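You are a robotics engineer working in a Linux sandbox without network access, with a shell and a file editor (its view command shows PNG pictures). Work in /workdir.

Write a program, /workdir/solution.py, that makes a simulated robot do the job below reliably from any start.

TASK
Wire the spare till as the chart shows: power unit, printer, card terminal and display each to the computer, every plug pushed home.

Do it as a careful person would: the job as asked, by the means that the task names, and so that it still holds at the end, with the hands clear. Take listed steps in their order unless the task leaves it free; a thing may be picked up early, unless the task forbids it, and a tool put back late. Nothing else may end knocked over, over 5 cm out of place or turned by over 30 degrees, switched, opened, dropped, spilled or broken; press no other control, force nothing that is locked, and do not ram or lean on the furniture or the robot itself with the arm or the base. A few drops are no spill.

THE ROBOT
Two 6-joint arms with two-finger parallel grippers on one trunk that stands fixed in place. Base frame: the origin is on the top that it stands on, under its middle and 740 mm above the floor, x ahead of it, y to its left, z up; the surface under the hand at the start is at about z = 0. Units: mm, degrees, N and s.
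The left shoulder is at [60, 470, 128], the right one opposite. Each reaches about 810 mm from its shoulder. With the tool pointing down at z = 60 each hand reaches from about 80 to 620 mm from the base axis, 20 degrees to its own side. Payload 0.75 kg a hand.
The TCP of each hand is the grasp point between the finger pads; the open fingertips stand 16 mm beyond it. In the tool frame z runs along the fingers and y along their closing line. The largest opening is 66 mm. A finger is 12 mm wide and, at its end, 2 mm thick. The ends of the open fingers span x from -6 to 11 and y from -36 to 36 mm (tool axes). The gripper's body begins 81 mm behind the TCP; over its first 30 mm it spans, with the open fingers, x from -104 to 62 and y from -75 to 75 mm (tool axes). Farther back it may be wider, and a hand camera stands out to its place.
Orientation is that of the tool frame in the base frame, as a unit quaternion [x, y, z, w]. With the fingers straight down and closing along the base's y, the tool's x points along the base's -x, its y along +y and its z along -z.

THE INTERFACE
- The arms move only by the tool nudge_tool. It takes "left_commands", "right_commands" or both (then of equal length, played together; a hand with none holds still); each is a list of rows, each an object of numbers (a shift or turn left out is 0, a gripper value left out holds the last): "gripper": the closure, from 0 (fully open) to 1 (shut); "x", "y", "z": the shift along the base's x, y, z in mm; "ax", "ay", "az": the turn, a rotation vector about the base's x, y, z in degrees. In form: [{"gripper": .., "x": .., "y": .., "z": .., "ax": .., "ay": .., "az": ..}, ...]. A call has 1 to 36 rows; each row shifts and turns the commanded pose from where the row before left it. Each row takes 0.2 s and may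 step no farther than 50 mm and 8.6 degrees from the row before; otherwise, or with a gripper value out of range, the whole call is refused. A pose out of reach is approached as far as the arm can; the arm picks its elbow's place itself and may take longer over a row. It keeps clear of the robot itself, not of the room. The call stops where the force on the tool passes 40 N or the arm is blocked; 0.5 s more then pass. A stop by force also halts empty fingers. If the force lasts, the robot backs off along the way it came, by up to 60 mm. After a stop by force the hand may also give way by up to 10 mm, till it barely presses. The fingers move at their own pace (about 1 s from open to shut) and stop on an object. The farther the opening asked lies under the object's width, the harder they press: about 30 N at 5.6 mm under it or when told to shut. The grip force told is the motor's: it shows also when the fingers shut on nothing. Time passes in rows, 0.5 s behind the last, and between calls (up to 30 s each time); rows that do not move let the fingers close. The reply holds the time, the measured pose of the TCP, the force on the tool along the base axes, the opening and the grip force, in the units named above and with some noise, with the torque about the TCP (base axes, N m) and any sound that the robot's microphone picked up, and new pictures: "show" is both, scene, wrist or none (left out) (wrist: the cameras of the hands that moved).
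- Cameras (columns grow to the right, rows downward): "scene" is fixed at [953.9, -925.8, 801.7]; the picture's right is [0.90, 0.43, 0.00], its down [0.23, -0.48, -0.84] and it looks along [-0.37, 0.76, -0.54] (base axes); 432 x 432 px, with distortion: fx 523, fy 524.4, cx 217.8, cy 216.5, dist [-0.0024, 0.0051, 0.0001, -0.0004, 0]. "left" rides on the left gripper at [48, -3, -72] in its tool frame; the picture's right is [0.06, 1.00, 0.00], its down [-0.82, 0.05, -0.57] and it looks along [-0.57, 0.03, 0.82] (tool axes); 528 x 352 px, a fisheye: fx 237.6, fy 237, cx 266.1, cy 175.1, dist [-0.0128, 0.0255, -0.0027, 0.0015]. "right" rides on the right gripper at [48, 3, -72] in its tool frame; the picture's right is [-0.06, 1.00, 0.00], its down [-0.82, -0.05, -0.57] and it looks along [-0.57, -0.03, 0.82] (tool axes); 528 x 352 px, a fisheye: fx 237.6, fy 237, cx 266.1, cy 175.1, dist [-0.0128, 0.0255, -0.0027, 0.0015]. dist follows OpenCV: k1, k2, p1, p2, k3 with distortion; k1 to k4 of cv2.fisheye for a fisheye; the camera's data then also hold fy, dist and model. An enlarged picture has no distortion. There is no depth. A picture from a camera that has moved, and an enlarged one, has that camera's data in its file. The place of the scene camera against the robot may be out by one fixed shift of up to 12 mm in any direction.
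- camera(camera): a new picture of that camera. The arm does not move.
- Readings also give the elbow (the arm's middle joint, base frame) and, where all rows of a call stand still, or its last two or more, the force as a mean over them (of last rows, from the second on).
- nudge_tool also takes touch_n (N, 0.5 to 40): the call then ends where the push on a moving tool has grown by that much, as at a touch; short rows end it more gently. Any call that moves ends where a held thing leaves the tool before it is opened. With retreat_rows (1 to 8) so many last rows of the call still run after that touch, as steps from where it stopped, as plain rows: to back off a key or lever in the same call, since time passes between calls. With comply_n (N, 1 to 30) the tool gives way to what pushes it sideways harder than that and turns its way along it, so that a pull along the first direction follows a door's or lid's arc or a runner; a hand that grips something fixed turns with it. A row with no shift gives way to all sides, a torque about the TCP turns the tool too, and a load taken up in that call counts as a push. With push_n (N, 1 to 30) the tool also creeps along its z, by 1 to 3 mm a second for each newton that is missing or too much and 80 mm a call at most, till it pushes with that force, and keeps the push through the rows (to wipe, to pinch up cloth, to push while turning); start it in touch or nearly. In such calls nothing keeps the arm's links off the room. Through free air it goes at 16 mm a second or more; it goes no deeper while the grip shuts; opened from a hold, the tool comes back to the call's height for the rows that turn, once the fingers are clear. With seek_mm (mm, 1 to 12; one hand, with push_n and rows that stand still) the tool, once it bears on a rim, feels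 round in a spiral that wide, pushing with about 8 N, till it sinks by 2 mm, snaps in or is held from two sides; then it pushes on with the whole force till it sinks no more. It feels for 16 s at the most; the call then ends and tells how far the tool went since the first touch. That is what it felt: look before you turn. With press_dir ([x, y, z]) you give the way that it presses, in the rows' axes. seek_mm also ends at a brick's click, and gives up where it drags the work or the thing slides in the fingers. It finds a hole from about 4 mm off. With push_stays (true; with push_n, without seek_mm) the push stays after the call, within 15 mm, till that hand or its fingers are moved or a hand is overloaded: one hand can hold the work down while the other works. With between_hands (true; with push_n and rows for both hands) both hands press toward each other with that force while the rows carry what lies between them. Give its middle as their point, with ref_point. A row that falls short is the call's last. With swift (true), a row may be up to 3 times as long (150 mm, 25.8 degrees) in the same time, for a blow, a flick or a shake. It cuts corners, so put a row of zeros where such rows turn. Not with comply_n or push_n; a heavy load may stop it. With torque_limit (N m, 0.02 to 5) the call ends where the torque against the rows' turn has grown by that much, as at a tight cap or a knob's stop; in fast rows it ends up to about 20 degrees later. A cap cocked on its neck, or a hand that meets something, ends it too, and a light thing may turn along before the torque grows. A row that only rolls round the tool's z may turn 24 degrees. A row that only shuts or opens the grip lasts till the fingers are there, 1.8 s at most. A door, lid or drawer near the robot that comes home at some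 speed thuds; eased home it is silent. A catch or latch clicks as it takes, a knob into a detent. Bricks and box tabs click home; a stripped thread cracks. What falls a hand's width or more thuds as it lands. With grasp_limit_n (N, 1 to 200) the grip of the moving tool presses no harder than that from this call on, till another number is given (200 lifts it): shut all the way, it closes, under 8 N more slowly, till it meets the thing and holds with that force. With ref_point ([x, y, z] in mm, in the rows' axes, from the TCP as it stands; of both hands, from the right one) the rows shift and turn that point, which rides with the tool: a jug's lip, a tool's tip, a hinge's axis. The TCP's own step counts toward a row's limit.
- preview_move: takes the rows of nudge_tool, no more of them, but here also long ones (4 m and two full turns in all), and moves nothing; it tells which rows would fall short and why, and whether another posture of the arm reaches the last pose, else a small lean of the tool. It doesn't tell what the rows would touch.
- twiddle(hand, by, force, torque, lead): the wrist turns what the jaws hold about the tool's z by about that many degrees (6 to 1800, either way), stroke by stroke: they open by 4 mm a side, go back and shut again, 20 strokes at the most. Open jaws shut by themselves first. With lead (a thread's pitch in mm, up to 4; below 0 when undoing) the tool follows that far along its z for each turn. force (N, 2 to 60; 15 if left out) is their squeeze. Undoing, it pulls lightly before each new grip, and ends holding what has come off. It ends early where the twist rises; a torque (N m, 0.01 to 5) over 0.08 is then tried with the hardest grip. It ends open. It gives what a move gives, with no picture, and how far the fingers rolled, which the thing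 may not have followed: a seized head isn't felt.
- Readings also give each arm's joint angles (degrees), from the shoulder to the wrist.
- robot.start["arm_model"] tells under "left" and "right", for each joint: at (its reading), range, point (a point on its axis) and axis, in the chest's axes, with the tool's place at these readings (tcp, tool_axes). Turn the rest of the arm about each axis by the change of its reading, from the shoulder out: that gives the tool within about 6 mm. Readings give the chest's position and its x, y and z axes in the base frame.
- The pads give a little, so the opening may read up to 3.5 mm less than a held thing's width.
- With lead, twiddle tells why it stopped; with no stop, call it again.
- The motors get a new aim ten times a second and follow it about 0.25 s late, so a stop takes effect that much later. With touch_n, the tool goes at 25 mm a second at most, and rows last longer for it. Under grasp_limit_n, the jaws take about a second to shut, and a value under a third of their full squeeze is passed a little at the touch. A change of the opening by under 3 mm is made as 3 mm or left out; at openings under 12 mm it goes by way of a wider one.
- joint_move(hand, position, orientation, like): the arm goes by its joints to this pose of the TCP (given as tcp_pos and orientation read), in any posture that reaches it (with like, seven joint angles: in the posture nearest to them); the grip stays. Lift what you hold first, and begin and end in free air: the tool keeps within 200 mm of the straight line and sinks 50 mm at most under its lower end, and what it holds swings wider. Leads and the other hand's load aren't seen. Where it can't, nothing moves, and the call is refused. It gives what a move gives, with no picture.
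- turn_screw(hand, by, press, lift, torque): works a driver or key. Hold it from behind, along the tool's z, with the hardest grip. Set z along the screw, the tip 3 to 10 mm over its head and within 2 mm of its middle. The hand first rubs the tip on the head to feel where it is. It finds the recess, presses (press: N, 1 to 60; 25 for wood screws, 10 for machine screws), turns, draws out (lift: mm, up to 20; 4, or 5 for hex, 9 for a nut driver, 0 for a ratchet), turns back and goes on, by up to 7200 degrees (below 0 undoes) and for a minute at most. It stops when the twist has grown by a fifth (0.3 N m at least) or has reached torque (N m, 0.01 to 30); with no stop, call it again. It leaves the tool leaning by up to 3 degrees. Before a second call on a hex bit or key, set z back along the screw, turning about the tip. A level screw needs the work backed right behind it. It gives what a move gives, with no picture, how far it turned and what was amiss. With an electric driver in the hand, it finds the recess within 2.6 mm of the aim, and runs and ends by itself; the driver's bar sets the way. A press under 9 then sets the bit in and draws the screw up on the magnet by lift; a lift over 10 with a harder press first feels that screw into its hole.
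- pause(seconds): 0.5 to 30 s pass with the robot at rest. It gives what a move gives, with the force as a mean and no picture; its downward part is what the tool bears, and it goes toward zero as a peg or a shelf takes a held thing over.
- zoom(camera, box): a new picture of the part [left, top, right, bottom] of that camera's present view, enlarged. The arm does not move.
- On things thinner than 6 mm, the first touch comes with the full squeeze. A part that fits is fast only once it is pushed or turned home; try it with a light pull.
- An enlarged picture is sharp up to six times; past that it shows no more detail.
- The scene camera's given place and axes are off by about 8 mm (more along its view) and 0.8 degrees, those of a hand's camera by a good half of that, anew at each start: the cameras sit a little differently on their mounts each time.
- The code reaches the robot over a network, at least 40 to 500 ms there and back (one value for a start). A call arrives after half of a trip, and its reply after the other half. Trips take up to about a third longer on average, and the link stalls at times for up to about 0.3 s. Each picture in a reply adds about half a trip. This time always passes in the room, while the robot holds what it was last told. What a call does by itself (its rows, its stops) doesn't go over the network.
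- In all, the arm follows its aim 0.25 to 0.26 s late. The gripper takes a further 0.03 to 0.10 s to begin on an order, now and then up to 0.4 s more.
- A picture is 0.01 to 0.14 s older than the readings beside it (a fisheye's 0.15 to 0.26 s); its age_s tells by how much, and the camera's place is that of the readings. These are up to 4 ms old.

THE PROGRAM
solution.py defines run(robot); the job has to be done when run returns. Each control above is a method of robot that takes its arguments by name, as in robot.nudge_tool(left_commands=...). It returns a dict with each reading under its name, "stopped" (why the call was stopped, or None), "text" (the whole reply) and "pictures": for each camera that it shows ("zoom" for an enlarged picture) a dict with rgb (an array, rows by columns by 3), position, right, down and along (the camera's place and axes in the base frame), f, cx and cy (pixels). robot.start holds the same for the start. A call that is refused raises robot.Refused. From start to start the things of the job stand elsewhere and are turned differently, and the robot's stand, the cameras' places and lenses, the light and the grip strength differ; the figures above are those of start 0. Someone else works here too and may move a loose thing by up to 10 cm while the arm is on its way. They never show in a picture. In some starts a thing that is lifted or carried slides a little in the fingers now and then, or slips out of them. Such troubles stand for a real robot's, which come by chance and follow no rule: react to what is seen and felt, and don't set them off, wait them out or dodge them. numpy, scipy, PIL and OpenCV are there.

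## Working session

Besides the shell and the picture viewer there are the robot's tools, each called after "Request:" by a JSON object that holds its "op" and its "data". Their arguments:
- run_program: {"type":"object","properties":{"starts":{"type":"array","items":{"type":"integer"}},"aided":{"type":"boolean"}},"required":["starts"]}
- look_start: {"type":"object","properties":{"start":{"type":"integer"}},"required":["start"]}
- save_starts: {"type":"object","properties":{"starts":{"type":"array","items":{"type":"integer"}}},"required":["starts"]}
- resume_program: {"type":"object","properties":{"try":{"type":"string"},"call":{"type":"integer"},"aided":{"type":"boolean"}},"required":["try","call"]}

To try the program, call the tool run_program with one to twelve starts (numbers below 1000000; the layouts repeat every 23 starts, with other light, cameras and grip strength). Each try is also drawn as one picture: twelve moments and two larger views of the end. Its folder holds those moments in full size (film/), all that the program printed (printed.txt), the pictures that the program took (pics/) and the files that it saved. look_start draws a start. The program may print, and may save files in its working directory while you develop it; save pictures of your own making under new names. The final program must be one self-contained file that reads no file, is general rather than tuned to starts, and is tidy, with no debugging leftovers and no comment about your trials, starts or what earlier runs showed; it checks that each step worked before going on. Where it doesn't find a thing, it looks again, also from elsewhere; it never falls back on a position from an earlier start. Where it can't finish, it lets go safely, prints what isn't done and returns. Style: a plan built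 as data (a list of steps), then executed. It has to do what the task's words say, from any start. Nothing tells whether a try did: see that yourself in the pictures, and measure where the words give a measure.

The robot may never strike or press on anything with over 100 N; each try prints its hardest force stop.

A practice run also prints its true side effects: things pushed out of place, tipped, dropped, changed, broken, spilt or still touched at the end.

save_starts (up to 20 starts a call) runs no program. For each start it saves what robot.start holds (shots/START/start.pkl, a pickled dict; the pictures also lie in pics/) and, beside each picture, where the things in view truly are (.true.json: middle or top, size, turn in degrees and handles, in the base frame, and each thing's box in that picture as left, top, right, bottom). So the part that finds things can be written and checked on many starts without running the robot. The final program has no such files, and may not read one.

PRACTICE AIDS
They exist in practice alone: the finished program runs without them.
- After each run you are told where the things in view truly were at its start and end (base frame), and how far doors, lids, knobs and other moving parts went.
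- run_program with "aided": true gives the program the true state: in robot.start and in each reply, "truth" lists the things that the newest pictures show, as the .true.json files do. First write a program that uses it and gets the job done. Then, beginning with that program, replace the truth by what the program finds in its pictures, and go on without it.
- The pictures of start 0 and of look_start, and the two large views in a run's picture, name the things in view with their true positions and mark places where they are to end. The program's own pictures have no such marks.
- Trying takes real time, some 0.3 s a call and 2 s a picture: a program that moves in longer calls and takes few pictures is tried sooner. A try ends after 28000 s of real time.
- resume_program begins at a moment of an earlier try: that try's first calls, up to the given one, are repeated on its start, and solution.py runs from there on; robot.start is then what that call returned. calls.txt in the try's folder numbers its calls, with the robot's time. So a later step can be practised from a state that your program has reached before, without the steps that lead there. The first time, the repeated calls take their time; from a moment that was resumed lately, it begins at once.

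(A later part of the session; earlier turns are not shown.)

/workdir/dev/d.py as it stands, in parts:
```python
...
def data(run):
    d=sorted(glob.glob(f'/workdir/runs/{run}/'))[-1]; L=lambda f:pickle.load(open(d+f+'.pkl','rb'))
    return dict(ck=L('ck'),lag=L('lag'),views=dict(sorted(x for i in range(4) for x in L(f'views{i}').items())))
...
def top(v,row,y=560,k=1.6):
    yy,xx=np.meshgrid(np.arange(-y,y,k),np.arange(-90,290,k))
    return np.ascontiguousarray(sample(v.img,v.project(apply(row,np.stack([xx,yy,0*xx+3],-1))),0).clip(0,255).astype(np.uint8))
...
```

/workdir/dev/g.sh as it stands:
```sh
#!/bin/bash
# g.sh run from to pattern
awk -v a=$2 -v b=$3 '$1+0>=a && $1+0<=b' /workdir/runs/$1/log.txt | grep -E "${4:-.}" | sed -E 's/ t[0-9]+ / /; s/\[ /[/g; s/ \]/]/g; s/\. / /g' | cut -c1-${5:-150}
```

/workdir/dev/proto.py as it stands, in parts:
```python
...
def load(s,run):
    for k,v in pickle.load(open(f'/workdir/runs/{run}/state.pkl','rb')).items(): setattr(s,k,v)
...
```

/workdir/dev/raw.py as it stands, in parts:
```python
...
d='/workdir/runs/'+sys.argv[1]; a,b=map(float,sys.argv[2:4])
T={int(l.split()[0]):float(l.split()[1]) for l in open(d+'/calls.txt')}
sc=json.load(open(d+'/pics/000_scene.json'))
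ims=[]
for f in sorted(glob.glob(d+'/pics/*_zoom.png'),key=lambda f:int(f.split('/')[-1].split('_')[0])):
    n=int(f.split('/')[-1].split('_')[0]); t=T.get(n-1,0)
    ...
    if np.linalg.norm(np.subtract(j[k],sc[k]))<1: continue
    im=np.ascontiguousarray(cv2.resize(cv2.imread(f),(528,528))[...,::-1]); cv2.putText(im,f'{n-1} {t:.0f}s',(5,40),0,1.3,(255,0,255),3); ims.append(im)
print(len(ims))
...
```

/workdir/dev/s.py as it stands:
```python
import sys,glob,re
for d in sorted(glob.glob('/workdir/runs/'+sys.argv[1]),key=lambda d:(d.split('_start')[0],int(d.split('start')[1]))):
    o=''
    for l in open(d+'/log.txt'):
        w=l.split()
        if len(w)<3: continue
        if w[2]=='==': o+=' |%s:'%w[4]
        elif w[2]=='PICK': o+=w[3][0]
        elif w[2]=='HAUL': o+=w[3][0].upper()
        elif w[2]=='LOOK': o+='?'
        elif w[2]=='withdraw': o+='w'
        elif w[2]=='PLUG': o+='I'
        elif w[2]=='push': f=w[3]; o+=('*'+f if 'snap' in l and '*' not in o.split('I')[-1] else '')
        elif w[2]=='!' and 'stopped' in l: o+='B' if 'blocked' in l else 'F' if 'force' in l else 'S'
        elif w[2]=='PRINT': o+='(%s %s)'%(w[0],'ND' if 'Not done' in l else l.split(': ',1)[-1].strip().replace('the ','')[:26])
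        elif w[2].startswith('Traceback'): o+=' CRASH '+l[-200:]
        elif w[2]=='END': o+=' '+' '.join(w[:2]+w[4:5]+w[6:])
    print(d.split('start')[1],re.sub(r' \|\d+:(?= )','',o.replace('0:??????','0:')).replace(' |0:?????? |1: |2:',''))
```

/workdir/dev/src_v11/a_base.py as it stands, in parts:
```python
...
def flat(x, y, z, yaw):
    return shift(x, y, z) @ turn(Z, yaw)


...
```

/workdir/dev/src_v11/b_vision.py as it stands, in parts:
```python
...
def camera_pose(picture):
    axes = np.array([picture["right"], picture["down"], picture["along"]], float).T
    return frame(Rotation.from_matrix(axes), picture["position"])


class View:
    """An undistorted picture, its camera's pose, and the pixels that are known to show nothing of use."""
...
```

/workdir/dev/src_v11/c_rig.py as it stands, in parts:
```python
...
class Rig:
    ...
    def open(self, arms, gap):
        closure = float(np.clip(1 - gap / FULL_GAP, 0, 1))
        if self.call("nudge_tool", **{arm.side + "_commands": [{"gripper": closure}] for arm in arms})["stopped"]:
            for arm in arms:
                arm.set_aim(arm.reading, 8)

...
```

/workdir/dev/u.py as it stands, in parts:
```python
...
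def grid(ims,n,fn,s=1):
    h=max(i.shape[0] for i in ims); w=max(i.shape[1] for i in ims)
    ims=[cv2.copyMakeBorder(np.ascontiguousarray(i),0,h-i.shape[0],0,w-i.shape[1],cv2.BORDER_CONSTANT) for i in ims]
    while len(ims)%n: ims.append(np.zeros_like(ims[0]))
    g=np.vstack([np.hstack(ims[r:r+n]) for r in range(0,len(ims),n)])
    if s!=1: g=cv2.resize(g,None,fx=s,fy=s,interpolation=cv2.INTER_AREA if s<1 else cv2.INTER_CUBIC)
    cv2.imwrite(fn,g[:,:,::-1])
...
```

View /workdir/v/a.png

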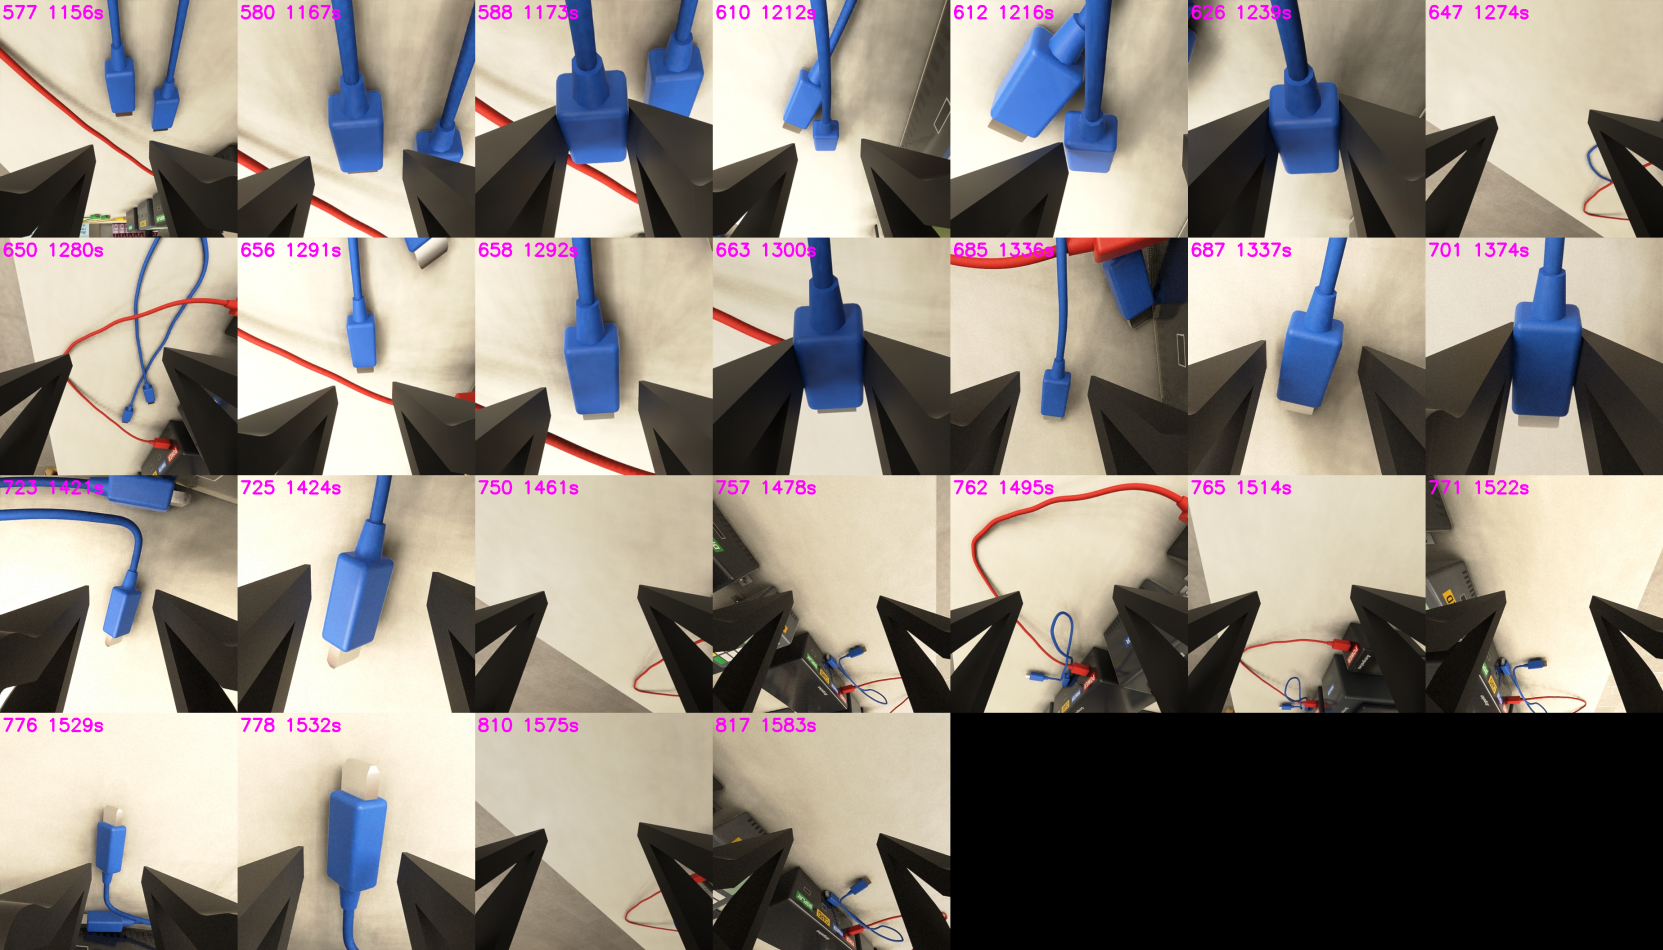

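```bash
cd /workdir/dev; cat src/e_grips.py
```

```text
# ------------------------------------------------------------------------------------ choosing grips

PAD = shift(3.5, 0, 12)  # the middle of what the fingertips grip, in the tool's frame
REAR = -9.0  # where a plug is gripped to be pushed in, from its middle
FINGER_EDGE = np.linspace(*finger_rings(0)[0, [0, -1], 0], 74)  # the slanting one that faces a device's top edge
HOVER = 42.0
SAG = 2.5  # how far a plug's tip dips as the arm gives under the push
UNREADY = 1.5  # the cost of a plug that has to be moved before it can be plugged in
SPOT_AXES = range(-195, -44, 15), range(-300, 301, 15), range(-110, 111, 10)  # x, y and yaw before a socket

# How the hand stands to a plug. Roll and skew only serve to reach it: the jaws turn the plug as they shut.
Grip = namedtuple("Grip", "along heading lean roll skew")
# How a socket is served: the arm, its wrist's roll, the leans with their costs, and the cost of each spot.
Entry = namedtuple("Entry", "arm roll leans readiness")
Move = namedtuple("Move", "arm socket plug grip spots")  # with no spots, the plug goes into its socket


def rear_grip(lean):
    """A grip to push a plug in. The more the fingers lean over the device, the farther back they have to be."""
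    return Grip(REAR - np.clip(lean / 2, 0, 2), 0, lean, 0, 0)


def jaw_gap(colour, grip):
    return 2 * BODY[colour][1] + 13 + np.abs(grip.skew) / 3


def above_table(tool, gap, room=1.3):
    """The pose, raised as far as keeps the fingertips off the table."""
    lowest = apply(tool, finger_rings(gap)[:, 0].reshape(-1, 3))[..., 2].min(-1)
    return shift(z=np.maximum(room - lowest, 0)) @ tool


def gripping(colour, plug, grip):
    """The tool's pose to take a plug that lies on the table. A grip far back is as much higher, too."""
    pads = plug @ shift(grip.along, 0, max(REAR - grip.along, 0))
    tool = pads @ turn(Z, grip.skew) @ turn(X, grip.roll) @ pointing_down(grip.heading, grip.lean)
    return above_table(tool @ inverse(PAD), 2 * BODY[colour][1] + 10)


def hold_of(colour, grip):
    """The tool's pose in the frame of the plug, once the jaws have shut."""
    return shift(z=-LYING_Z) @ gripping(colour, shift(z=LYING_Z), grip._replace(roll=0, skew=0))


def tip_of(colour):
    return shift(BODY[colour][0] + TIP[colour][0])


def shortfall(room, enough):
    """A cost that grows from 0 at enough room to 1 at none, and steeply beyond."""
    return np.maximum(1 - room / enough, 0) ** 2 + 10 * np.maximum(-room / enough, 0)


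def best_entry(bench, arm, socket, hold):
    """How a held plug is best tilted about its tip to go home, what that costs, and the wrist's roll there."""
    pitch, roll = options(range(-6, 7), range(-20, 21, 5) if socket.colour == "red" else [0])
    tilts = turn(Y, pitch - SAG) @ turn(X, roll)
    tools = bench.socket_pose(socket) @ shift(TIP[socket.colour][0]) @ tilts @ inverse(tip_of(socket.colour)) @ hold
    joints = joints_for(arm.side, tools)
    cost = (shortfall(arm_clearance(bench.obstacles(), arm.side, joints, 2 * BODY[socket.colour][1]), 6)
            + shortfall(clearance(bench.housings(), apply(tools, FINGER_EDGE)), 5)
            + shortfall(arm.reach_room(tools) - 7, 9) + shortfall(arm.joint_room(joints) - 1, 6)
            + (pitch / 3) ** 2 + np.abs(roll) / 50)
    return cost.min(), tilts[cost.argmin()], joints[cost.argmin(), 5]


def entry_choices(bench, socket):
    """For each arm and each lean of its grip: the cost of serving a socket, that arm and lean, and the wrist's roll."""
    for arm, lean in product(bench.rig.arms, range(-20, 15, 2)):
        cost, _, roll = best_entry(bench, arm, socket, hold_of(socket.colour, rear_grip(lean)))
        yield cost + abs(lean) / 100, arm, lean, roll


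def sprung(plugs, mates, side, kept=1.0):
    """Free plugs, as their springy cord turns them. Friction keeps a share of their turn against it, up to a limit."""
    chord = (plugs - mates)[..., :2, 3]
    splay = 1.35 * np.degrees(np.arcsin(np.clip((length(chord) - LEAD_WIDTH) / 400, 0, 1)))
    off = wrap(bearing(chord) + side * (splay - 90) - yaw_of(plugs))
    return plugs @ turn(Z, off - np.clip(kept * off, -25, 25))


def nearness(tree, points, reach):
    """From 1 on one of the tree's points to 0 that far from all of them."""
    return np.maximum(1 - tree.query(points[..., :2], distance_upper_bound=np.max(reach))[0] / reach, 0) ** 2


class Router:
    """Finds the next move that brings a lead's plugs nearer to their sockets. Costs count in extra moves."""

    def __init__(self, bench, colour, chance):
        self.bench, self.colour, self.chance = bench, colour, chance
        self.boxes = bench.obstacles()
        left, right = bench.sockets(colour)
        self.mate, self.side = {left: right, right: left}, {left: 1, right: -1}
        self.entries = {socket: self.find_entry(socket) for socket in (left, right) if socket not in bench.filled}
        self.others = bench.clutter(colour)

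    def strain(self, arm, tool):
        """Joint angles for a pose near the table, and the cost of being close to the arm's limits there."""
        joints = joints_for(arm.side, tool)
        reach = arm.reach_room(shift(z=15) @ tool) - 2
        return joints, 0.5 * (shortfall(reach, 14) + shortfall(arm.joint_room(joints) - 1, 6))

    def crowding(self, arm, joints):
        return 0.5 * shortfall(arm_clearance(self.boxes, arm.side, joints, 2 * BODY[self.colour][1] + 18) - 2, 8)

    def find_entry(self, socket):
        choices = list(entry_choices(self.bench, socket))
        least, arm, best, roll = min(choices, key=lambda choice: choice[0])
        if least > 4:
            raise Trouble("neither hand reaches the socket")
        leans = {lean: cost - least for cost, its, lean, _ in choices if its is arm and cost < least + 0.5}
        x, y, yaw = np.meshgrid(*SPOT_AXES, indexing="ij")
        spots = self.bench.socket_pose(socket) @ flat(x, y, LYING_Z - SOCKET_Z, yaw)
        readiness = np.full(x.shape, UNREADY)
        for lean in {best, min(leans)}:
            joints, cost = self.strain(arm, gripping(self.colour, spots, rear_grip(lean)))
            cost += leans[lean]
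            better = (cost < readiness) & (np.abs(joints[..., 5] - roll) < 150)
            cost[better] += self.crowding(arm, joints[better])
            readiness[better] = np.minimum(cost, readiness)[better]
        return Entry(arm, roll, leans, gaussian_filter(readiness, (0.7, 0.7, 1.2)))

    def clutter(self, plugs):
        points = apply(plugs, lattice((-26, REAR, 6, 22), [0], [0]))
        return nearness(self.others, points, [22, 36, 26, 20]) @ [0.6, 2.5, 1, 0.5]

    def to_go(self, socket, plugs):
        """The cost of getting a plug that lies like this into its socket."""
        entry, local = self.entries[socket], inverse(self.bench.socket_pose(socket)) @ plugs.reshape(-1, 4, 4)
        x, y, yaw = place = local[:, 0, 3], local[:, 1, 3], yaw_of(local)
        index = [(value - axis.start) / axis.step for value, axis in zip(place, SPOT_AXES)]
        cost = map_coordinates(entry.readiness, index, order=1, cval=UNREADY)
        cost += np.hypot(x + 70, y) / 600 + np.abs(yaw) / 400
        beyond = np.maximum(stretch(entry.arm.side, plugs) - 650, 0)
        return cost.reshape(plugs.shape[:-2]) + beyond / 80 + self.clutter(plugs)

    def afterwards(self, first, plugs):
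        """The same for the lead's other plug, once the first is in."""
        second, seated = self.mate[first], self.bench.seated_pose(first)
        local = apply(inverse(seated), plugs[..., :3, 3])
        hemmed_in = np.clip((55 - self.side[second] * local[..., 1]) / 35, 0, 1.5)
        dragged = np.maximum(length(local) - 260, 0) / 100
        return self.to_go(second, sprung(plugs, seated, self.side[second])) + hemmed_in + dragged

    def outlook(self, plugs):
        """The cost of finishing the lead, with its loose plugs given by their sockets."""
        if len(plugs) == 1:
            (socket, plug), = plugs.items()
            return self.afterwards(self.mate[socket], plug)
        return np.minimum(*(self.to_go(a, plugs[a]) + self.afterwards(a, plugs[b]) for a, b in permutations(plugs)))

    def lay_costs(self, lays):
        return self.outlook({socket: lays @ shift(0, side * LEAD_WIDTH / 2, LYING_Z)
                             for socket, side in self.side.items()})

    def loose_plugs(self):
        """The loose plugs by their sockets, such that the lead does not cross itself."""
        def crossing(plugs):
            return sum(side * apply(inverse(a), b[:3, 3])[1] for side, a, b in zip((1, -1), plugs, plugs[::-1]))

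        return dict(zip(self.entries, min(permutations(self.bench.plugs), key=crossing)))

    def spots(self, socket):
        """Places to put a socket's plug down, with their costs."""
        plugs, mate, side = self.loose_plugs(), self.mate[socket], self.side[socket]
        x, y, yaw = options((62, 78, 95, 115, 140), range(-400, 401, 16), range(60, 301, 12))
        spots = self.bench.row @ flat(x, y, LYING_Z, yaw)
        spots = spots[clearance(self.boxes, apply(spots, [[-30, 0, 0], [0, 0, 0], [28, 0, 0]])) > 25]
        if mate in plugs:
            cost = self.outlook({socket: sprung(spots, plugs[mate], side, 0.55),
                                 mate: sprung(plugs[mate], spots, -side)})
            cost += np.maximum(length((spots - plugs[mate])[:, :3, 3]) - 240, 0) / 100
        else:
            cost = self.outlook({socket: sprung(spots, self.bench.seated_pose(mate), side, 0.27)})
        cord, way = self.bench.cords[self.colour], inverse(plugs[socket]) @ spots
        own = cKDTree(cord[length(cord - plugs[socket][:3, 3]) > 40, :2])
        cost += 0.4 * nearness(own, spots[:, :3, 3], 30) + length(way[:, :3, 3]) / 1000 + np.abs(yaw_of(way)) / 800
        return spots, cost + self.chance(len(spots))

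    def set_down(self, arm, hold, wrist_roll, spots, spot_costs):
        """The best pose in which to let go of a held plug, with its cost."""
        rolls = np.array([0, -12, 12, -24, 24])
        tools = above_table(spots[:, None] @ turn(X, rolls) @ hold, 2 * BODY[self.colour][1] + 10, 2)
        joints, cost = self.strain(arm, tools)
        cost += spot_costs[:, None] + (rolls / 40) ** 2 + shortfall(170 - np.abs(joints[..., 5] - wrist_roll), 20)
        best = np.argsort(cost, axis=None)[:150]
        cost = cost.ravel()[best] + self.crowding(arm, joints.reshape(-1, 6)[best])
        return cost.min(), tools.reshape(-1, 4, 4)[best[cost.argmin()]]

    def best_grip(self, arm, plug, along, heading, lean):
        roll, skew = options((0, -5, 5, -10, 10), (0, -9, 9, -18, 18, -27, 27))
        joints, cost = self.strain(arm, gripping(self.colour, plug, Grip(along, heading, lean, roll, skew)))
        cost += self.crowding(arm, joints) + 0.3 * (roll / 10) ** 2 + 0.2 * (skew / 18) ** 2
        i = cost.argmin()
        return cost[i] + self.chance(1)[0], Grip(along, heading, lean, roll[i], skew[i]), joints[i, 5]

    def moves(self, socket, plugs, detour):
        """The ways to take a socket's plug, to plug it in or to put it elsewhere, each with its cost."""
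        entry, plug, mate = self.entries[socket], plugs[socket], self.mate[socket]
        rest = self.afterwards(socket, plugs[mate]) if mate in plugs else 0
        for lean, extra in entry.leans.items():
            cost, grip, roll = self.best_grip(entry.arm, plug, *rear_grip(lean)[:3])
            if cost < 0.6 + detour and abs(roll - entry.roll) < 190:
                yield cost + extra + rest + 0.6 * (grip.roll / 10) ** 2, Move(entry.arm, socket, plug, grip, None)
        spots = self.spots(socket)
        for arm, heading, lean in product(self.bench.rig.arms, (0, 180), (-37, -25, -12, 0, 12, 25, 37)):
            cost, grip, roll = self.best_grip(arm, plug, -2, heading, lean)
            if cost < 1:
                onward = self.set_down(arm, hold_of(self.colour, grip), roll, *spots)[0]
                if onward < 12:
                    yield detour + cost + onward + 0.25 * (lean / 37) ** 2, Move(arm, socket, plug, grip, spots)

    def next_move(self, detour):
        """The best move, given the cost of one that does not plug in."""
        plugs = self.loose_plugs()
        moves = [move for socket in plugs for move in self.moves(socket, plugs, detour)]
        return min(moves, key=lambda move: move[0])[1] if moves else None


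# ------------------------------------------------------------------------------------- carrying leads

FINGERTIP, PINCH_GAP = shift(3.5, 0, 16), 18.0

# In the frame of a slack lead, which is between its plugs: its points, and the way of its bend as it is laid.
SLACK_LEAD = np.r_[lattice(range(25, -201, -15), (-25, 25), [0]), lattice([-222], (-15, 15), [0])]
LAYING = shift([38, 38, -20, -90, -148, -194, -220, -BEND_BACK], 0, [305, 250, 218, 180, 138, 90, 45, 8])
LIFTING = shift([0, 0, 25, 70, 110], 0, [0, HOVER, 140, 230, 305])  # from where the bend lay

# A hold on a cord: where, how its normal is turned from the lead's heading, how the hand stands, and the lift.
Pinch = namedtuple("Pinch", "cost arm spot off heading lean lift")
Haul = namedtuple("Haul", "cost pinch lay swing laying final")


def cheapest(hauls):
    return min((haul for haul in hauls if haul.cost < 12), key=lambda haul: haul.cost, default=None)


def within_reach(arm, tools):
    """The poses, tilted about the fingertips towards the shoulder as far as the arm's reach demands."""
    points = (tools @ FINGERTIP)[..., :3, 3]
    pivot = flat(*np.moveaxis(points, -1, 0), bearing(points - shoulder(arm.side)))
    local, tilt = inverse(pivot) @ tools, np.zeros(tools.shape[:-2])
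    for _ in range(14):
        tilt += np.clip((14 - arm.reach_room(pivot @ turn(Y, -tilt) @ local)) / 3.7, 0, 8)
    return pivot @ turn(Y, -tilt) @ local


def pinching(arm, places, heading, lean):
    """The tool's poses to hold a cord at these frames. It leans less once it is well off the table."""
    lean = lean * np.interp(places[..., 2, 3], (60, 250), (1, 0.25))
    return within_reach(arm, places @ pointing_down(heading, lean) @ inverse(FINGERTIP))


class Hauler:
    """Plans how a whole lead is lifted by its bend and laid down slack, clear of the others."""

    def __init__(self, bench, colour, chance):
        self.bench, self.colour, self.chance = bench, colour, chance
        self.boxes, self.others = bench.obstacles(), bench.clutter(colour)

    def way_costs(self, arm, tools):
        """The cost of following poses, which run along the last of their axes."""
        joints = joints_for(arm.side, tools)
        steps = np.diff(joints, axis=-2)
        cost = 0.5 * (shortfall(arm.reach_room(tools), 8) + shortfall(arm.joint_room(joints) - 1, 8)
                      + shortfall(np.minimum(85 - np.abs(joints[..., 3]), joints[..., 4] - 25), 15)).max(-1)
        cost += 9 * (np.abs(steps).max((-1, -2), initial=0) > 90)
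        fair = cost < 2
        passed = np.concatenate([joints, *(joints[..., 1:, :] - share * steps for share in (0.33, 0.67))], -2)[fair]
        cost[fair] += 0.5 * shortfall(arm_clearance(self.boxes, arm.side, passed, PINCH_GAP) - 3, 12).max(-1)
        return cost

    def pinch_costs(self, arm, lifts):
        """For the ways of lifting a cord, the costs and poses of each stand of the hand, and those stands."""
        heading, lean = options((-90, 90), range(-48, 49, 12))
        tools = pinching(arm, lifts[:, None], heading[:, None], lean[:, None])
        roll = np.degrees(np.arcsin(tools[:, :, 0, 2, Y]))
        cluttered = nearness(self.others, apply(lifts[:, 0], lattice((-10, 0, 10), [0], [0])), 16).sum(-1)
        cost = self.way_costs(arm, tools) + (roll / 22) ** 4 + (roll / 40) ** 2 + 0.25 * (lean / 48) ** 2
        return cost + cluttered[:, None], tools, heading, lean

    def pieces(self, points):
        """About each of these points: the cord's middle, its bearing, and a cost if it is not a single line."""
        cord = self.bench.cords[self.colour]
        pieces = [cord[length(cord - point) < 12] for point in points]
        _, sizes, axes = np.linalg.svd([np.cov(piece.T, bias=True) + np.eye(3) / 9 for piece in pieces])
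        return np.array([piece.mean(0) for piece in pieces]), bearing(axes[:, 0]), 3 * (sizes[:, 1] / sizes[:, 0]) ** 2

    def pinches(self, arm, bend):
        """The arm's best holds near the bend, with the camera on either side."""
        cord = self.bench.cords[self.colour]
        near = cord[length(cord - bend[:3, 3]) < 22]
        spots, bearings, extra = self.pieces(near[np.argsort(near @ bend[:3, Y])][::len(near) // 8 + 1])
        offs = (bearings - yaw_of(bend)) % 180 - 90
        lifts = flat(*spots.T[:2], 0, yaw_of(bend))[:, None] @ LIFTING @ turn(Z, offs)[:, None]
        points, aloft = lifts[..., :3, 3], np.array([[0], [0], [0.5], [1], [1]])
        outward = (points - shoulder(arm.side)) * [1, 1, 0]
        points -= aloft * np.maximum(length(outward) - 670, 0)[..., None] * unit(outward)
        if self.bench.local(bend[:3, 3])[0] > 0:
            points += aloft * np.maximum(75 - self.bench.local(points)[..., :1], 0) * self.bench.row[:3, X]
        cost, tools, heading, lean = self.pinch_costs(arm, lifts)
        cost = np.where(cost < 1.5, cost, np.inf)
        cost += (extra + length(spots - bend[:3, 3]) / 80 + (offs / 100) ** 2 + self.chance(len(spots)))[:, None]
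        for way in (-90, 90):
            i, j = np.unravel_index(np.where(heading == way, cost, np.inf).argmin(), cost.shape)
            if np.isfinite(cost[i, j]):
                yield Pinch(cost[i, j], arm, spots[i], offs[i], heading[j], lean[j], tools[i, j])

    def tugs(self, wanted):
        """Each arm's best way to draw the cord, held near a point, to open table on its own side."""
        bench, cord = self.bench, self.bench.cords[self.colour]
        cord = cord[bench.local(cord)[:, 0] < TABLE_FRONT - 8]
        for plug in bench.plugs:
            cord = cord[length(cord - plug[:3, 3]) > 45]
        if len(cord) < 50:
            return
        spots, bearings, extra = self.pieces(cord[::len(cord) // 70 + 1])
        x = bench.local(spots)[:, :1]
        inward = np.clip(x + 115 - bench.local(wanted)[0], 90, 140) - x
        for arm in bench.rig.arms:
            along = np.clip(bench.local(shoulder(arm.side) / 2)[1] - bench.local(wanted)[1], -70, 70)
            steps = shift(inward * [0, 0, 0.5, 1, 1], along * np.array([0, 0, 0, 1, 1]), [0, HOVER, 60, 60, 8])
            places = bench.row @ steps @ inverse(bench.row) @ flat(*spots.T[:2], 0, bearings + 90)[:, None]
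            cost, tools, heading, lean = self.pinch_costs(arm, places)
            cost = np.where(cost < 1.5, cost, np.inf)
            cost += (extra + length(spots - wanted) / 150 + self.chance(len(spots)))[:, None]
            i, j = np.unravel_index(cost.argmin(), cost.shape)
            pinch = Pinch(cost[i, j], arm, spots[i], 0, heading[j], lean[j], tools[i, j, :2])
            yield Haul(pinch.cost, pinch, None, tools[i, j, 2:4], tools[i, j, 4:], False)

    def lays(self):
        """Places where the lead can lie, with the cost of what it lies on and of hanging over the edge."""
        x, y, yaw = options(range(-220, 201, 15), range(-620, 621, 20), range(0, 360, 15))
        lays = self.bench.row @ flat(x, y, 0, yaw)
        x, y, _ = np.moveaxis(self.bench.local(apply(lays, [[35, 0, 0], [-BEND_BACK, 0, 0]])), -1, 0)
        margins = np.minimum(TABLE_FRONT - x, TABLE_HALF - 25 - np.abs(y))
        fits = (margins > [92, -55]).all(1)  # a plug over the edge would drag its lead down
        fits &= (x > np.where(np.abs(y) > ROW_HALF, -280, 0)).all(1)
        lays, overhang = lays[fits], np.maximum([130, 15] - margins[fits], 0).sum(1)
        points = apply(lays, SLACK_LEAD)
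        free = (clearance(self.boxes, points) > 15) & (clearance(self.boxes, apply(lays, [[35, 0, 20]])) > 42)
        for side in SIDES:
            free &= length((points - shoulder(side))[..., :2]).min(1) > 140
        return lays[free], (overhang / 200 + nearness(self.others, points, 20).mean(1))[free]

    def swing(self, arm, ends):
        """The ends of a swing, raised so that the hanging plugs pass over the devices, and its cost."""
        ways = []
        for rise in (0, 40, 80, 120):
            raised = within_reach(arm, shift(z=rise) @ ends)
            joints = arm.course(*joints_for(arm.side, raised), 25)
            plugs = apply(tool_at(arm.side, joints), FINGERTIP[None, :3, 3]) - [0, 0, BEND_BACK + 25]
            room = min(arm_clearance(self.boxes, arm.side, joints, 0).min(), clearance(self.boxes, plugs).min() - 15)
            ways.append((0.3 * (shortfall(room, 20) + shortfall(arm.joint_room(joints).min(), 8)) + rise / 400, raised))
            if room > 20:
                break
        return min(ways, key=lambda way: way[0])

    def layings(self, pinch, lays, costs, final):
        """The best ways to lay the lead from this hold."""
        arm, best = pinch.arm, np.argsort(costs)[:80]
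        places = lays[best, None] @ LAYING @ turn(Z, pinch.off)
        tangent = pointing_down(pinch.heading, pinch.lean)[Y, :3]
        for share in (1, 0.3):
            tools = pinching(arm, places, pinch.heading, share * pinch.lean)
            astray = (inverse(places) @ tools)[..., :3, :3] @ tangent
            cost = (pinch.cost + costs[best] + self.way_costs(arm, tools) + 0.5 * astray[:, -1, 2] ** 2
                    + (wrap(bearing(astray) - 90) ** 2).max(1) / 50 ** 2)
            for i in np.argsort(cost)[:6]:
                extra, swing = self.swing(arm, np.array([pinch.lift[-1], tools[i, 0]]))
                yield Haul(cost[i] + extra, pinch, lays[best[i]], swing, tools[i], final[best[i]])

    def hauls(self, bend, goal_costs, relay_cost):
        """Ways straight to where the goal costs least, or to where the other hand can take the lead on."""
        lays, costs = self.lays()
        goals, bends = costs + goal_costs(lays) + self.chance(len(lays)), lays @ shift(-BEND_BACK)
        spans = {arm: stretch(arm.side, np.array([lays @ LAYING[0], bends])) for arm in self.bench.rig.arms}
        effort = {arm: ((np.maximum(span - 600, 0) / 150) ** 4 + shortfall(span - 120, 100)).sum(0)
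                  for arm, span in spans.items()}
        for arm, other in permutations(effort):
            pinches = list(self.pinches(arm, bend))
            shared = (effort[arm] < 1) & (stretch(other.side, bends) < 730) & bool(pinches)
            relayed = np.where(shared, costs + relay_cost + (goals + effort[other]).min(), np.inf)
            relayed[shared] += 1.5 * self.pinch_costs(other, bends[shared, None])[0].min(1)
            relayed += np.maximum(stretch(other.side, bends) - 600, 0) / 300
            relayed += nearness(self.others, bends[:, :3, 3], 40)
            for pinch in pinches:
                yield from self.layings(pinch, lays, np.minimum(goals, relayed) + effort[arm], goals < relayed)
```

```bash
cd /workdir/dev; cat /workdir/runs/075_start1033/pics/005_zoom.json; cat > rawtop.py <<'E'
import cv2,glob,sys,json,numpy as np
from d import *
d='/workdir/runs/'+sys.argv[1]; a,b=map(float,sys.argv[2:4]); y0=float(sys.argv[6]) if len(sys.argv)>6 else 0
T={int(l.split()[0]):float(l.split()[1]) for l in open(d+'/calls.txt')}
sc=json.load(open(d+'/pics/000_scene.json'))
ims=[]; last=-9
for f in sorted(glob.glob(d+'/pics/*_zoom.png'),key=lambda f:int(f.split('/')[-1].split('_')[0])):
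    n=int(f.split('/')[-1].split('_')[0]); t=T.get(n-1,0)
    if not a<=t<=b: continue
    j=json.load(open(f[:-3]+'json'))
    if np.linalg.norm(np.subtract(j['position'],sc['position']))>1: continue
    v=View({**j,'rgb':cv2.imread(f)[...,::-1]},1,camera_pose(j)); im=top(v,flat(425,y0,0,0),400,1.2)
    if n>last+1: ims.append(im); cv2.putText(im,f'{n-1} {t:.0f}s',(5,30),0,1,(255,0,255),2)
    else: ims[-1]=np.where((ims[-1].sum(2)>=im.sum(2))[...,None]|((ims[-1]==(255,0,255)).all(2))[...,None],ims[-1],im)
    last=n
grid(ims,int(sys.argv[4]),'/workdir/v/a.png',float(sys.argv[5]))
E
python rawtop.py 075_start1033 1000 3848 4 0.7 -100
```

```text
{"position": [1151.0, 858.6, 763.9], "right": [-0.8182, 0.5749, 0.0], "down": [0.2948, 0.4197, -0.8585], "along": [-0.4935, -0.7024, -0.5129], "f": 2309.7, "cx": 871.3, "cy": 864.5, "age_s": 0.043}
```

View /workdir/v/a.png

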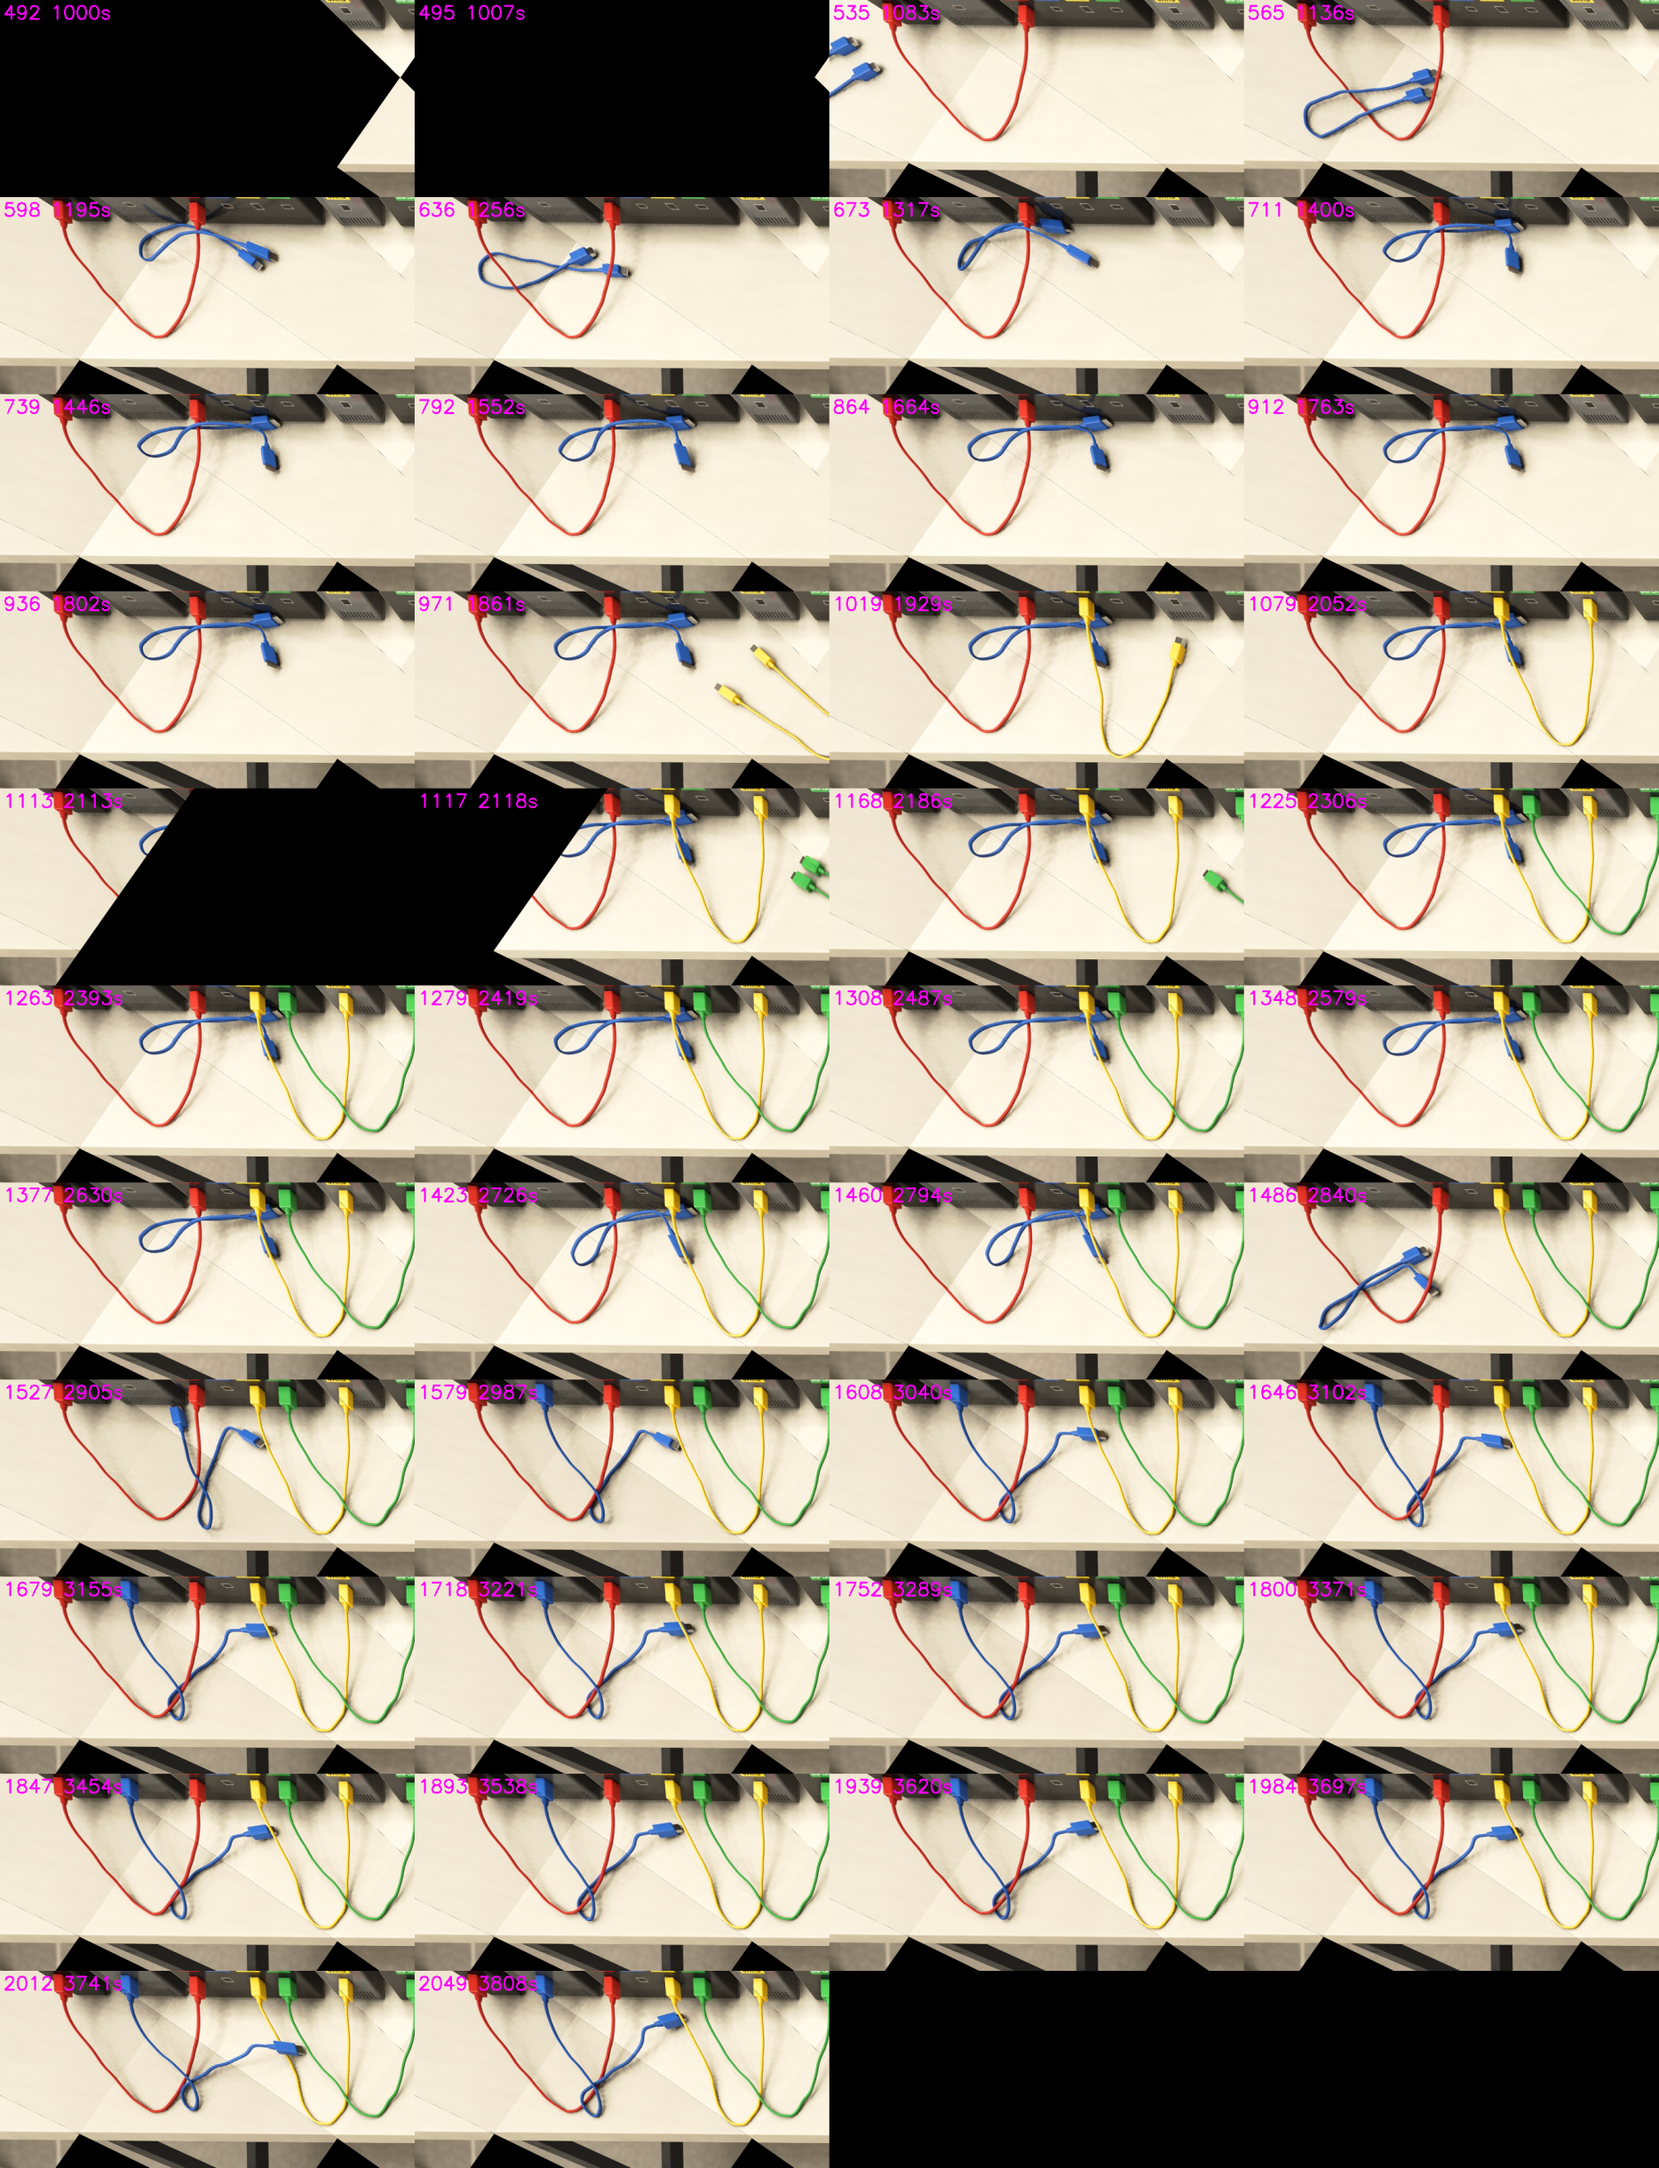

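```bash
cd /workdir/dev; for d in /workdir/runs/0[4-7]*; do n=${d##*start}; if [ $((n%23)) = 21 ] && [ -f $d/log.txt ]; then b=$(basename $d); echo -n "${b%%_*} "; python s.py $b | cut -c1-420; grep -h "== STEP.*connect the p" $d/log.txt | head -1 | cut -d' ' -f5-; fi; done; cat hooks.py; cat tops.py
```

```text
046 205  |0:(30 computer's sockets are not)(60 computer's sockets are not)(60 ND) CRASH  in find_devices target = apply(bench.row, [0, y, SOCKET_Z + LABEL_UP]) File "/workdir/dev/main.py", line 89, in apply if T.ndim == 2: ^^^^^^ AttributeError: 'NoneType' object has no attribute 'ndim'
 60 t84 88 2 filled 0
048 205  66 t72 79 9 filled 0
049 205  |4:RL |5:RL |6:LLR |7:LR |8:rI*20.00rI*20 |9:R |10:rlIFwwlIFwFwwwwwlIwwwwFwFwlIFwFwF*20.50rI*12.00 |11:L |12:lI*16lI*16.00 |13:L |14:lI*16.00lI*12.00 1465 t1869 2817 178 filled 8
8 connect the power unit
055 228  |4:RL |5:RL |6:LLR |7:LR |8:rI*16.00rI*22 |9:?R |10:??rlI*18rI*16.00 |11:??L |12:lI*22lI*20.00 |13:??L |14:lI*16.00lI*20.00 972 t1548 1883 159 filled 8
8 connect the power unit
058 251  |4:RL |5:RL |6:LLR |7:LR |8:rI*16.00rI*18 |9:R |10:rlI*18rI*12.00 |11:L |12:lI*18lI*12.00 |13:L |14:lI*16.00lI*16.00 |20:S(949 stopped in row 6 (right ha) 982 t1535 1807 170 filled 8
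8 connect the power unit
071 274  |0:????? |2:?? |4:R?LS(192 stopped in row 13 (left ha)???L |5:????R?L |6:LL?RS(417 stopped in row 35 (right h)R(462 fingers did not get cord a)?RR |7:L?R |8:?rI*12.00rI*18 |9:R |10:?r?????lI*18????rI*12.00 |11:?L |12:?lI*18??lI*12.00 |13:L |14:?lI*12.00lI*12.00 1294 t1975 2426 227 filled 8
8 connect the power unit
072 274  |1:???????????? |3:?????? |4:?? |6:R?L |7:?????R?L |8:L?L???R |9:L?R |10:?rI*16.00rI*18 |11:?R |12:?r?????rI*18??lI*18 |13:?L |14:?lI*16.00?lI*18 |15:L |16:??lI*16.00lI*12.00 1221 t1881 2475 214 filled 8
10 connect the power unit
xyy=lambda p:np.r_[p[:2,3],M.yaw_of(p)%360].round()
hook(M,'refine_plug',after=lambda r,*a:log('  plugfit',r))
hook(M,'fit_socket',after=lambda r,*a:log('  socketfit',r))
hook(M,'fit_mount',after=lambda r,m,s:log('  mount',M.untwist(M.inverse(m)@r)))
hook(M.Bench,'calibrate',after=lambda r,b:log('  cal',len(b.sightings),b.errors[:18],np.r_[b.row[:2,3],M.yaw_of(b.row)],np.array([y for s,y in b.along.items() if s.device!='computer'])))
hook(M.Bench,'note_leads',after=lambda r,b,v,c,s:log('  survey',c,[xyy(p) for p in b.plugs],[len(x) for x in b.cords.values()]))
hook(M.Fitter,'locate_chart',after=lambda r,f,*a:log('  chart',f.bench.chart))
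hook(M.Fitter,'find_lead',after=lambda r,f,c,*a:checkpoint('step'))
hook(M.Fitter,'look_at',before=lambda f,t,*a:log('LOOK',t))
hook(M.Fitter,'pick',before=lambda f,arm,c,p,g:log('PICK',arm,c,xyy(p),np.array(g)))
hook(M.Fitter,'haul',before=lambda f,c,h:log('HAUL',h.pinch.arm,c,h.cost,h.pinch.cost,h.pinch.spot[:2],np.array(h.pinch[3:6]),'to','TUG' if h.lay is None else xyy(h.lay),h.final))
hook(M,'see_hold',after=lambda r,rig,arm,c,*a:log('  hold',holdfmt(r),'gap',arm.gap,truth(c)))
hook(M.Fitter,'put_down',before=lambda f,arm,t:log('PUT',arm,t))
hook(M.Fitter,'plug_in',before=lambda f,arm,s,h:(log('PLUG',arm,s),checkpoint('plug_in',arm,s,h)))
hook(M.Insertion,'withdraw',after=lambda r,i:log('withdraw',r,i.place))
from d import *
ims=[]
for a in sys.argv[3:]:
    run,ns=a.split(':'); D=data(run.replace('_','_start')); row=state(D,1e9).bench.row; N=[n for n,d in D['views'].items() if d['name']=='scene' and cv2.imdecode(d['hidden'],0).mean()<.8]
    for x in ns.split(','):
        lo,hi=map(int,(x.split('-')*2)[:2])
        for n in ([min(N,key=lambda n:abs(n-lo))] if lo==hi else [n for n in N if lo<=n<=hi]):
            im=top(view(D['views'][n]),row); cv2.putText(im,run.split('_')[1]+':'+str(n),(5,230),0,1,(255,0,255),2); ims.append(im)
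grid(ims,int(sys.argv[1]),'../v/a.png',float(sys.argv[2]))
```

```bash
cd /workdir/dev; ./g.sh 072_start293 600 1000 'PICK|PUT|HAUL|PLUG|PRINT' 140; python tops.py 3 0.8 072_293:620-960
```

```text
614 PRINT Setback in trying to connect the card terminal: the plug is not in the fingers
659 PICK left yellow [523 66 253.] [-2 180 37 0 0.]
670 PUT left [487.2 -13.4 14.9 -179.9 -42.1 -108.3]
697 PICK right yellow [485 -22 238.] [-2 0 12 -5 0.]
709 PUT right [482.2 -30.2 18 -179.8 -10.8 72.3]
735 PICK right yellow [484 -27 239.] [-2 0 12 -5 0.]
750 PUT right [482.1 -28.9 18.1 -179.9 -8.5 60.7]
776 PICK right yellow [485 -28 236.] [-2 0 12 -5 0.]
792 PUT right [482.5 -29.8 18 179.9 -11.1 72.4]
818 PICK right yellow [484 -27 238.] [-2 180 -12 0 9.]
829 PUT right [486.9 -26.7 22.1 167.6 11.9 -133.9]
835 PRINT Setback in trying to connect the card terminal: a plug does not come to lie so that it can be plugged in
846 HAUL right yellow 0.70 0.70 [520.2 19.6] [0 90 -24.] to TUG False
875 PICK right yellow [522 -75 245.] [-2 180 -12 0 0.]
895 PUT right [484 -24.3 20.8 -178.9 13.3 -105.5]
912 PICK right yellow [483 -29 234.] [-2 180 -12 -5 0.]
930 PUT right [503.1 -44.8 21.6 167.6 6.7 179.2]
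947 PICK right yellow [493 -37 232.] [-11 0 6 -10 -27.]
969 PLUG right (yellow computer)
```

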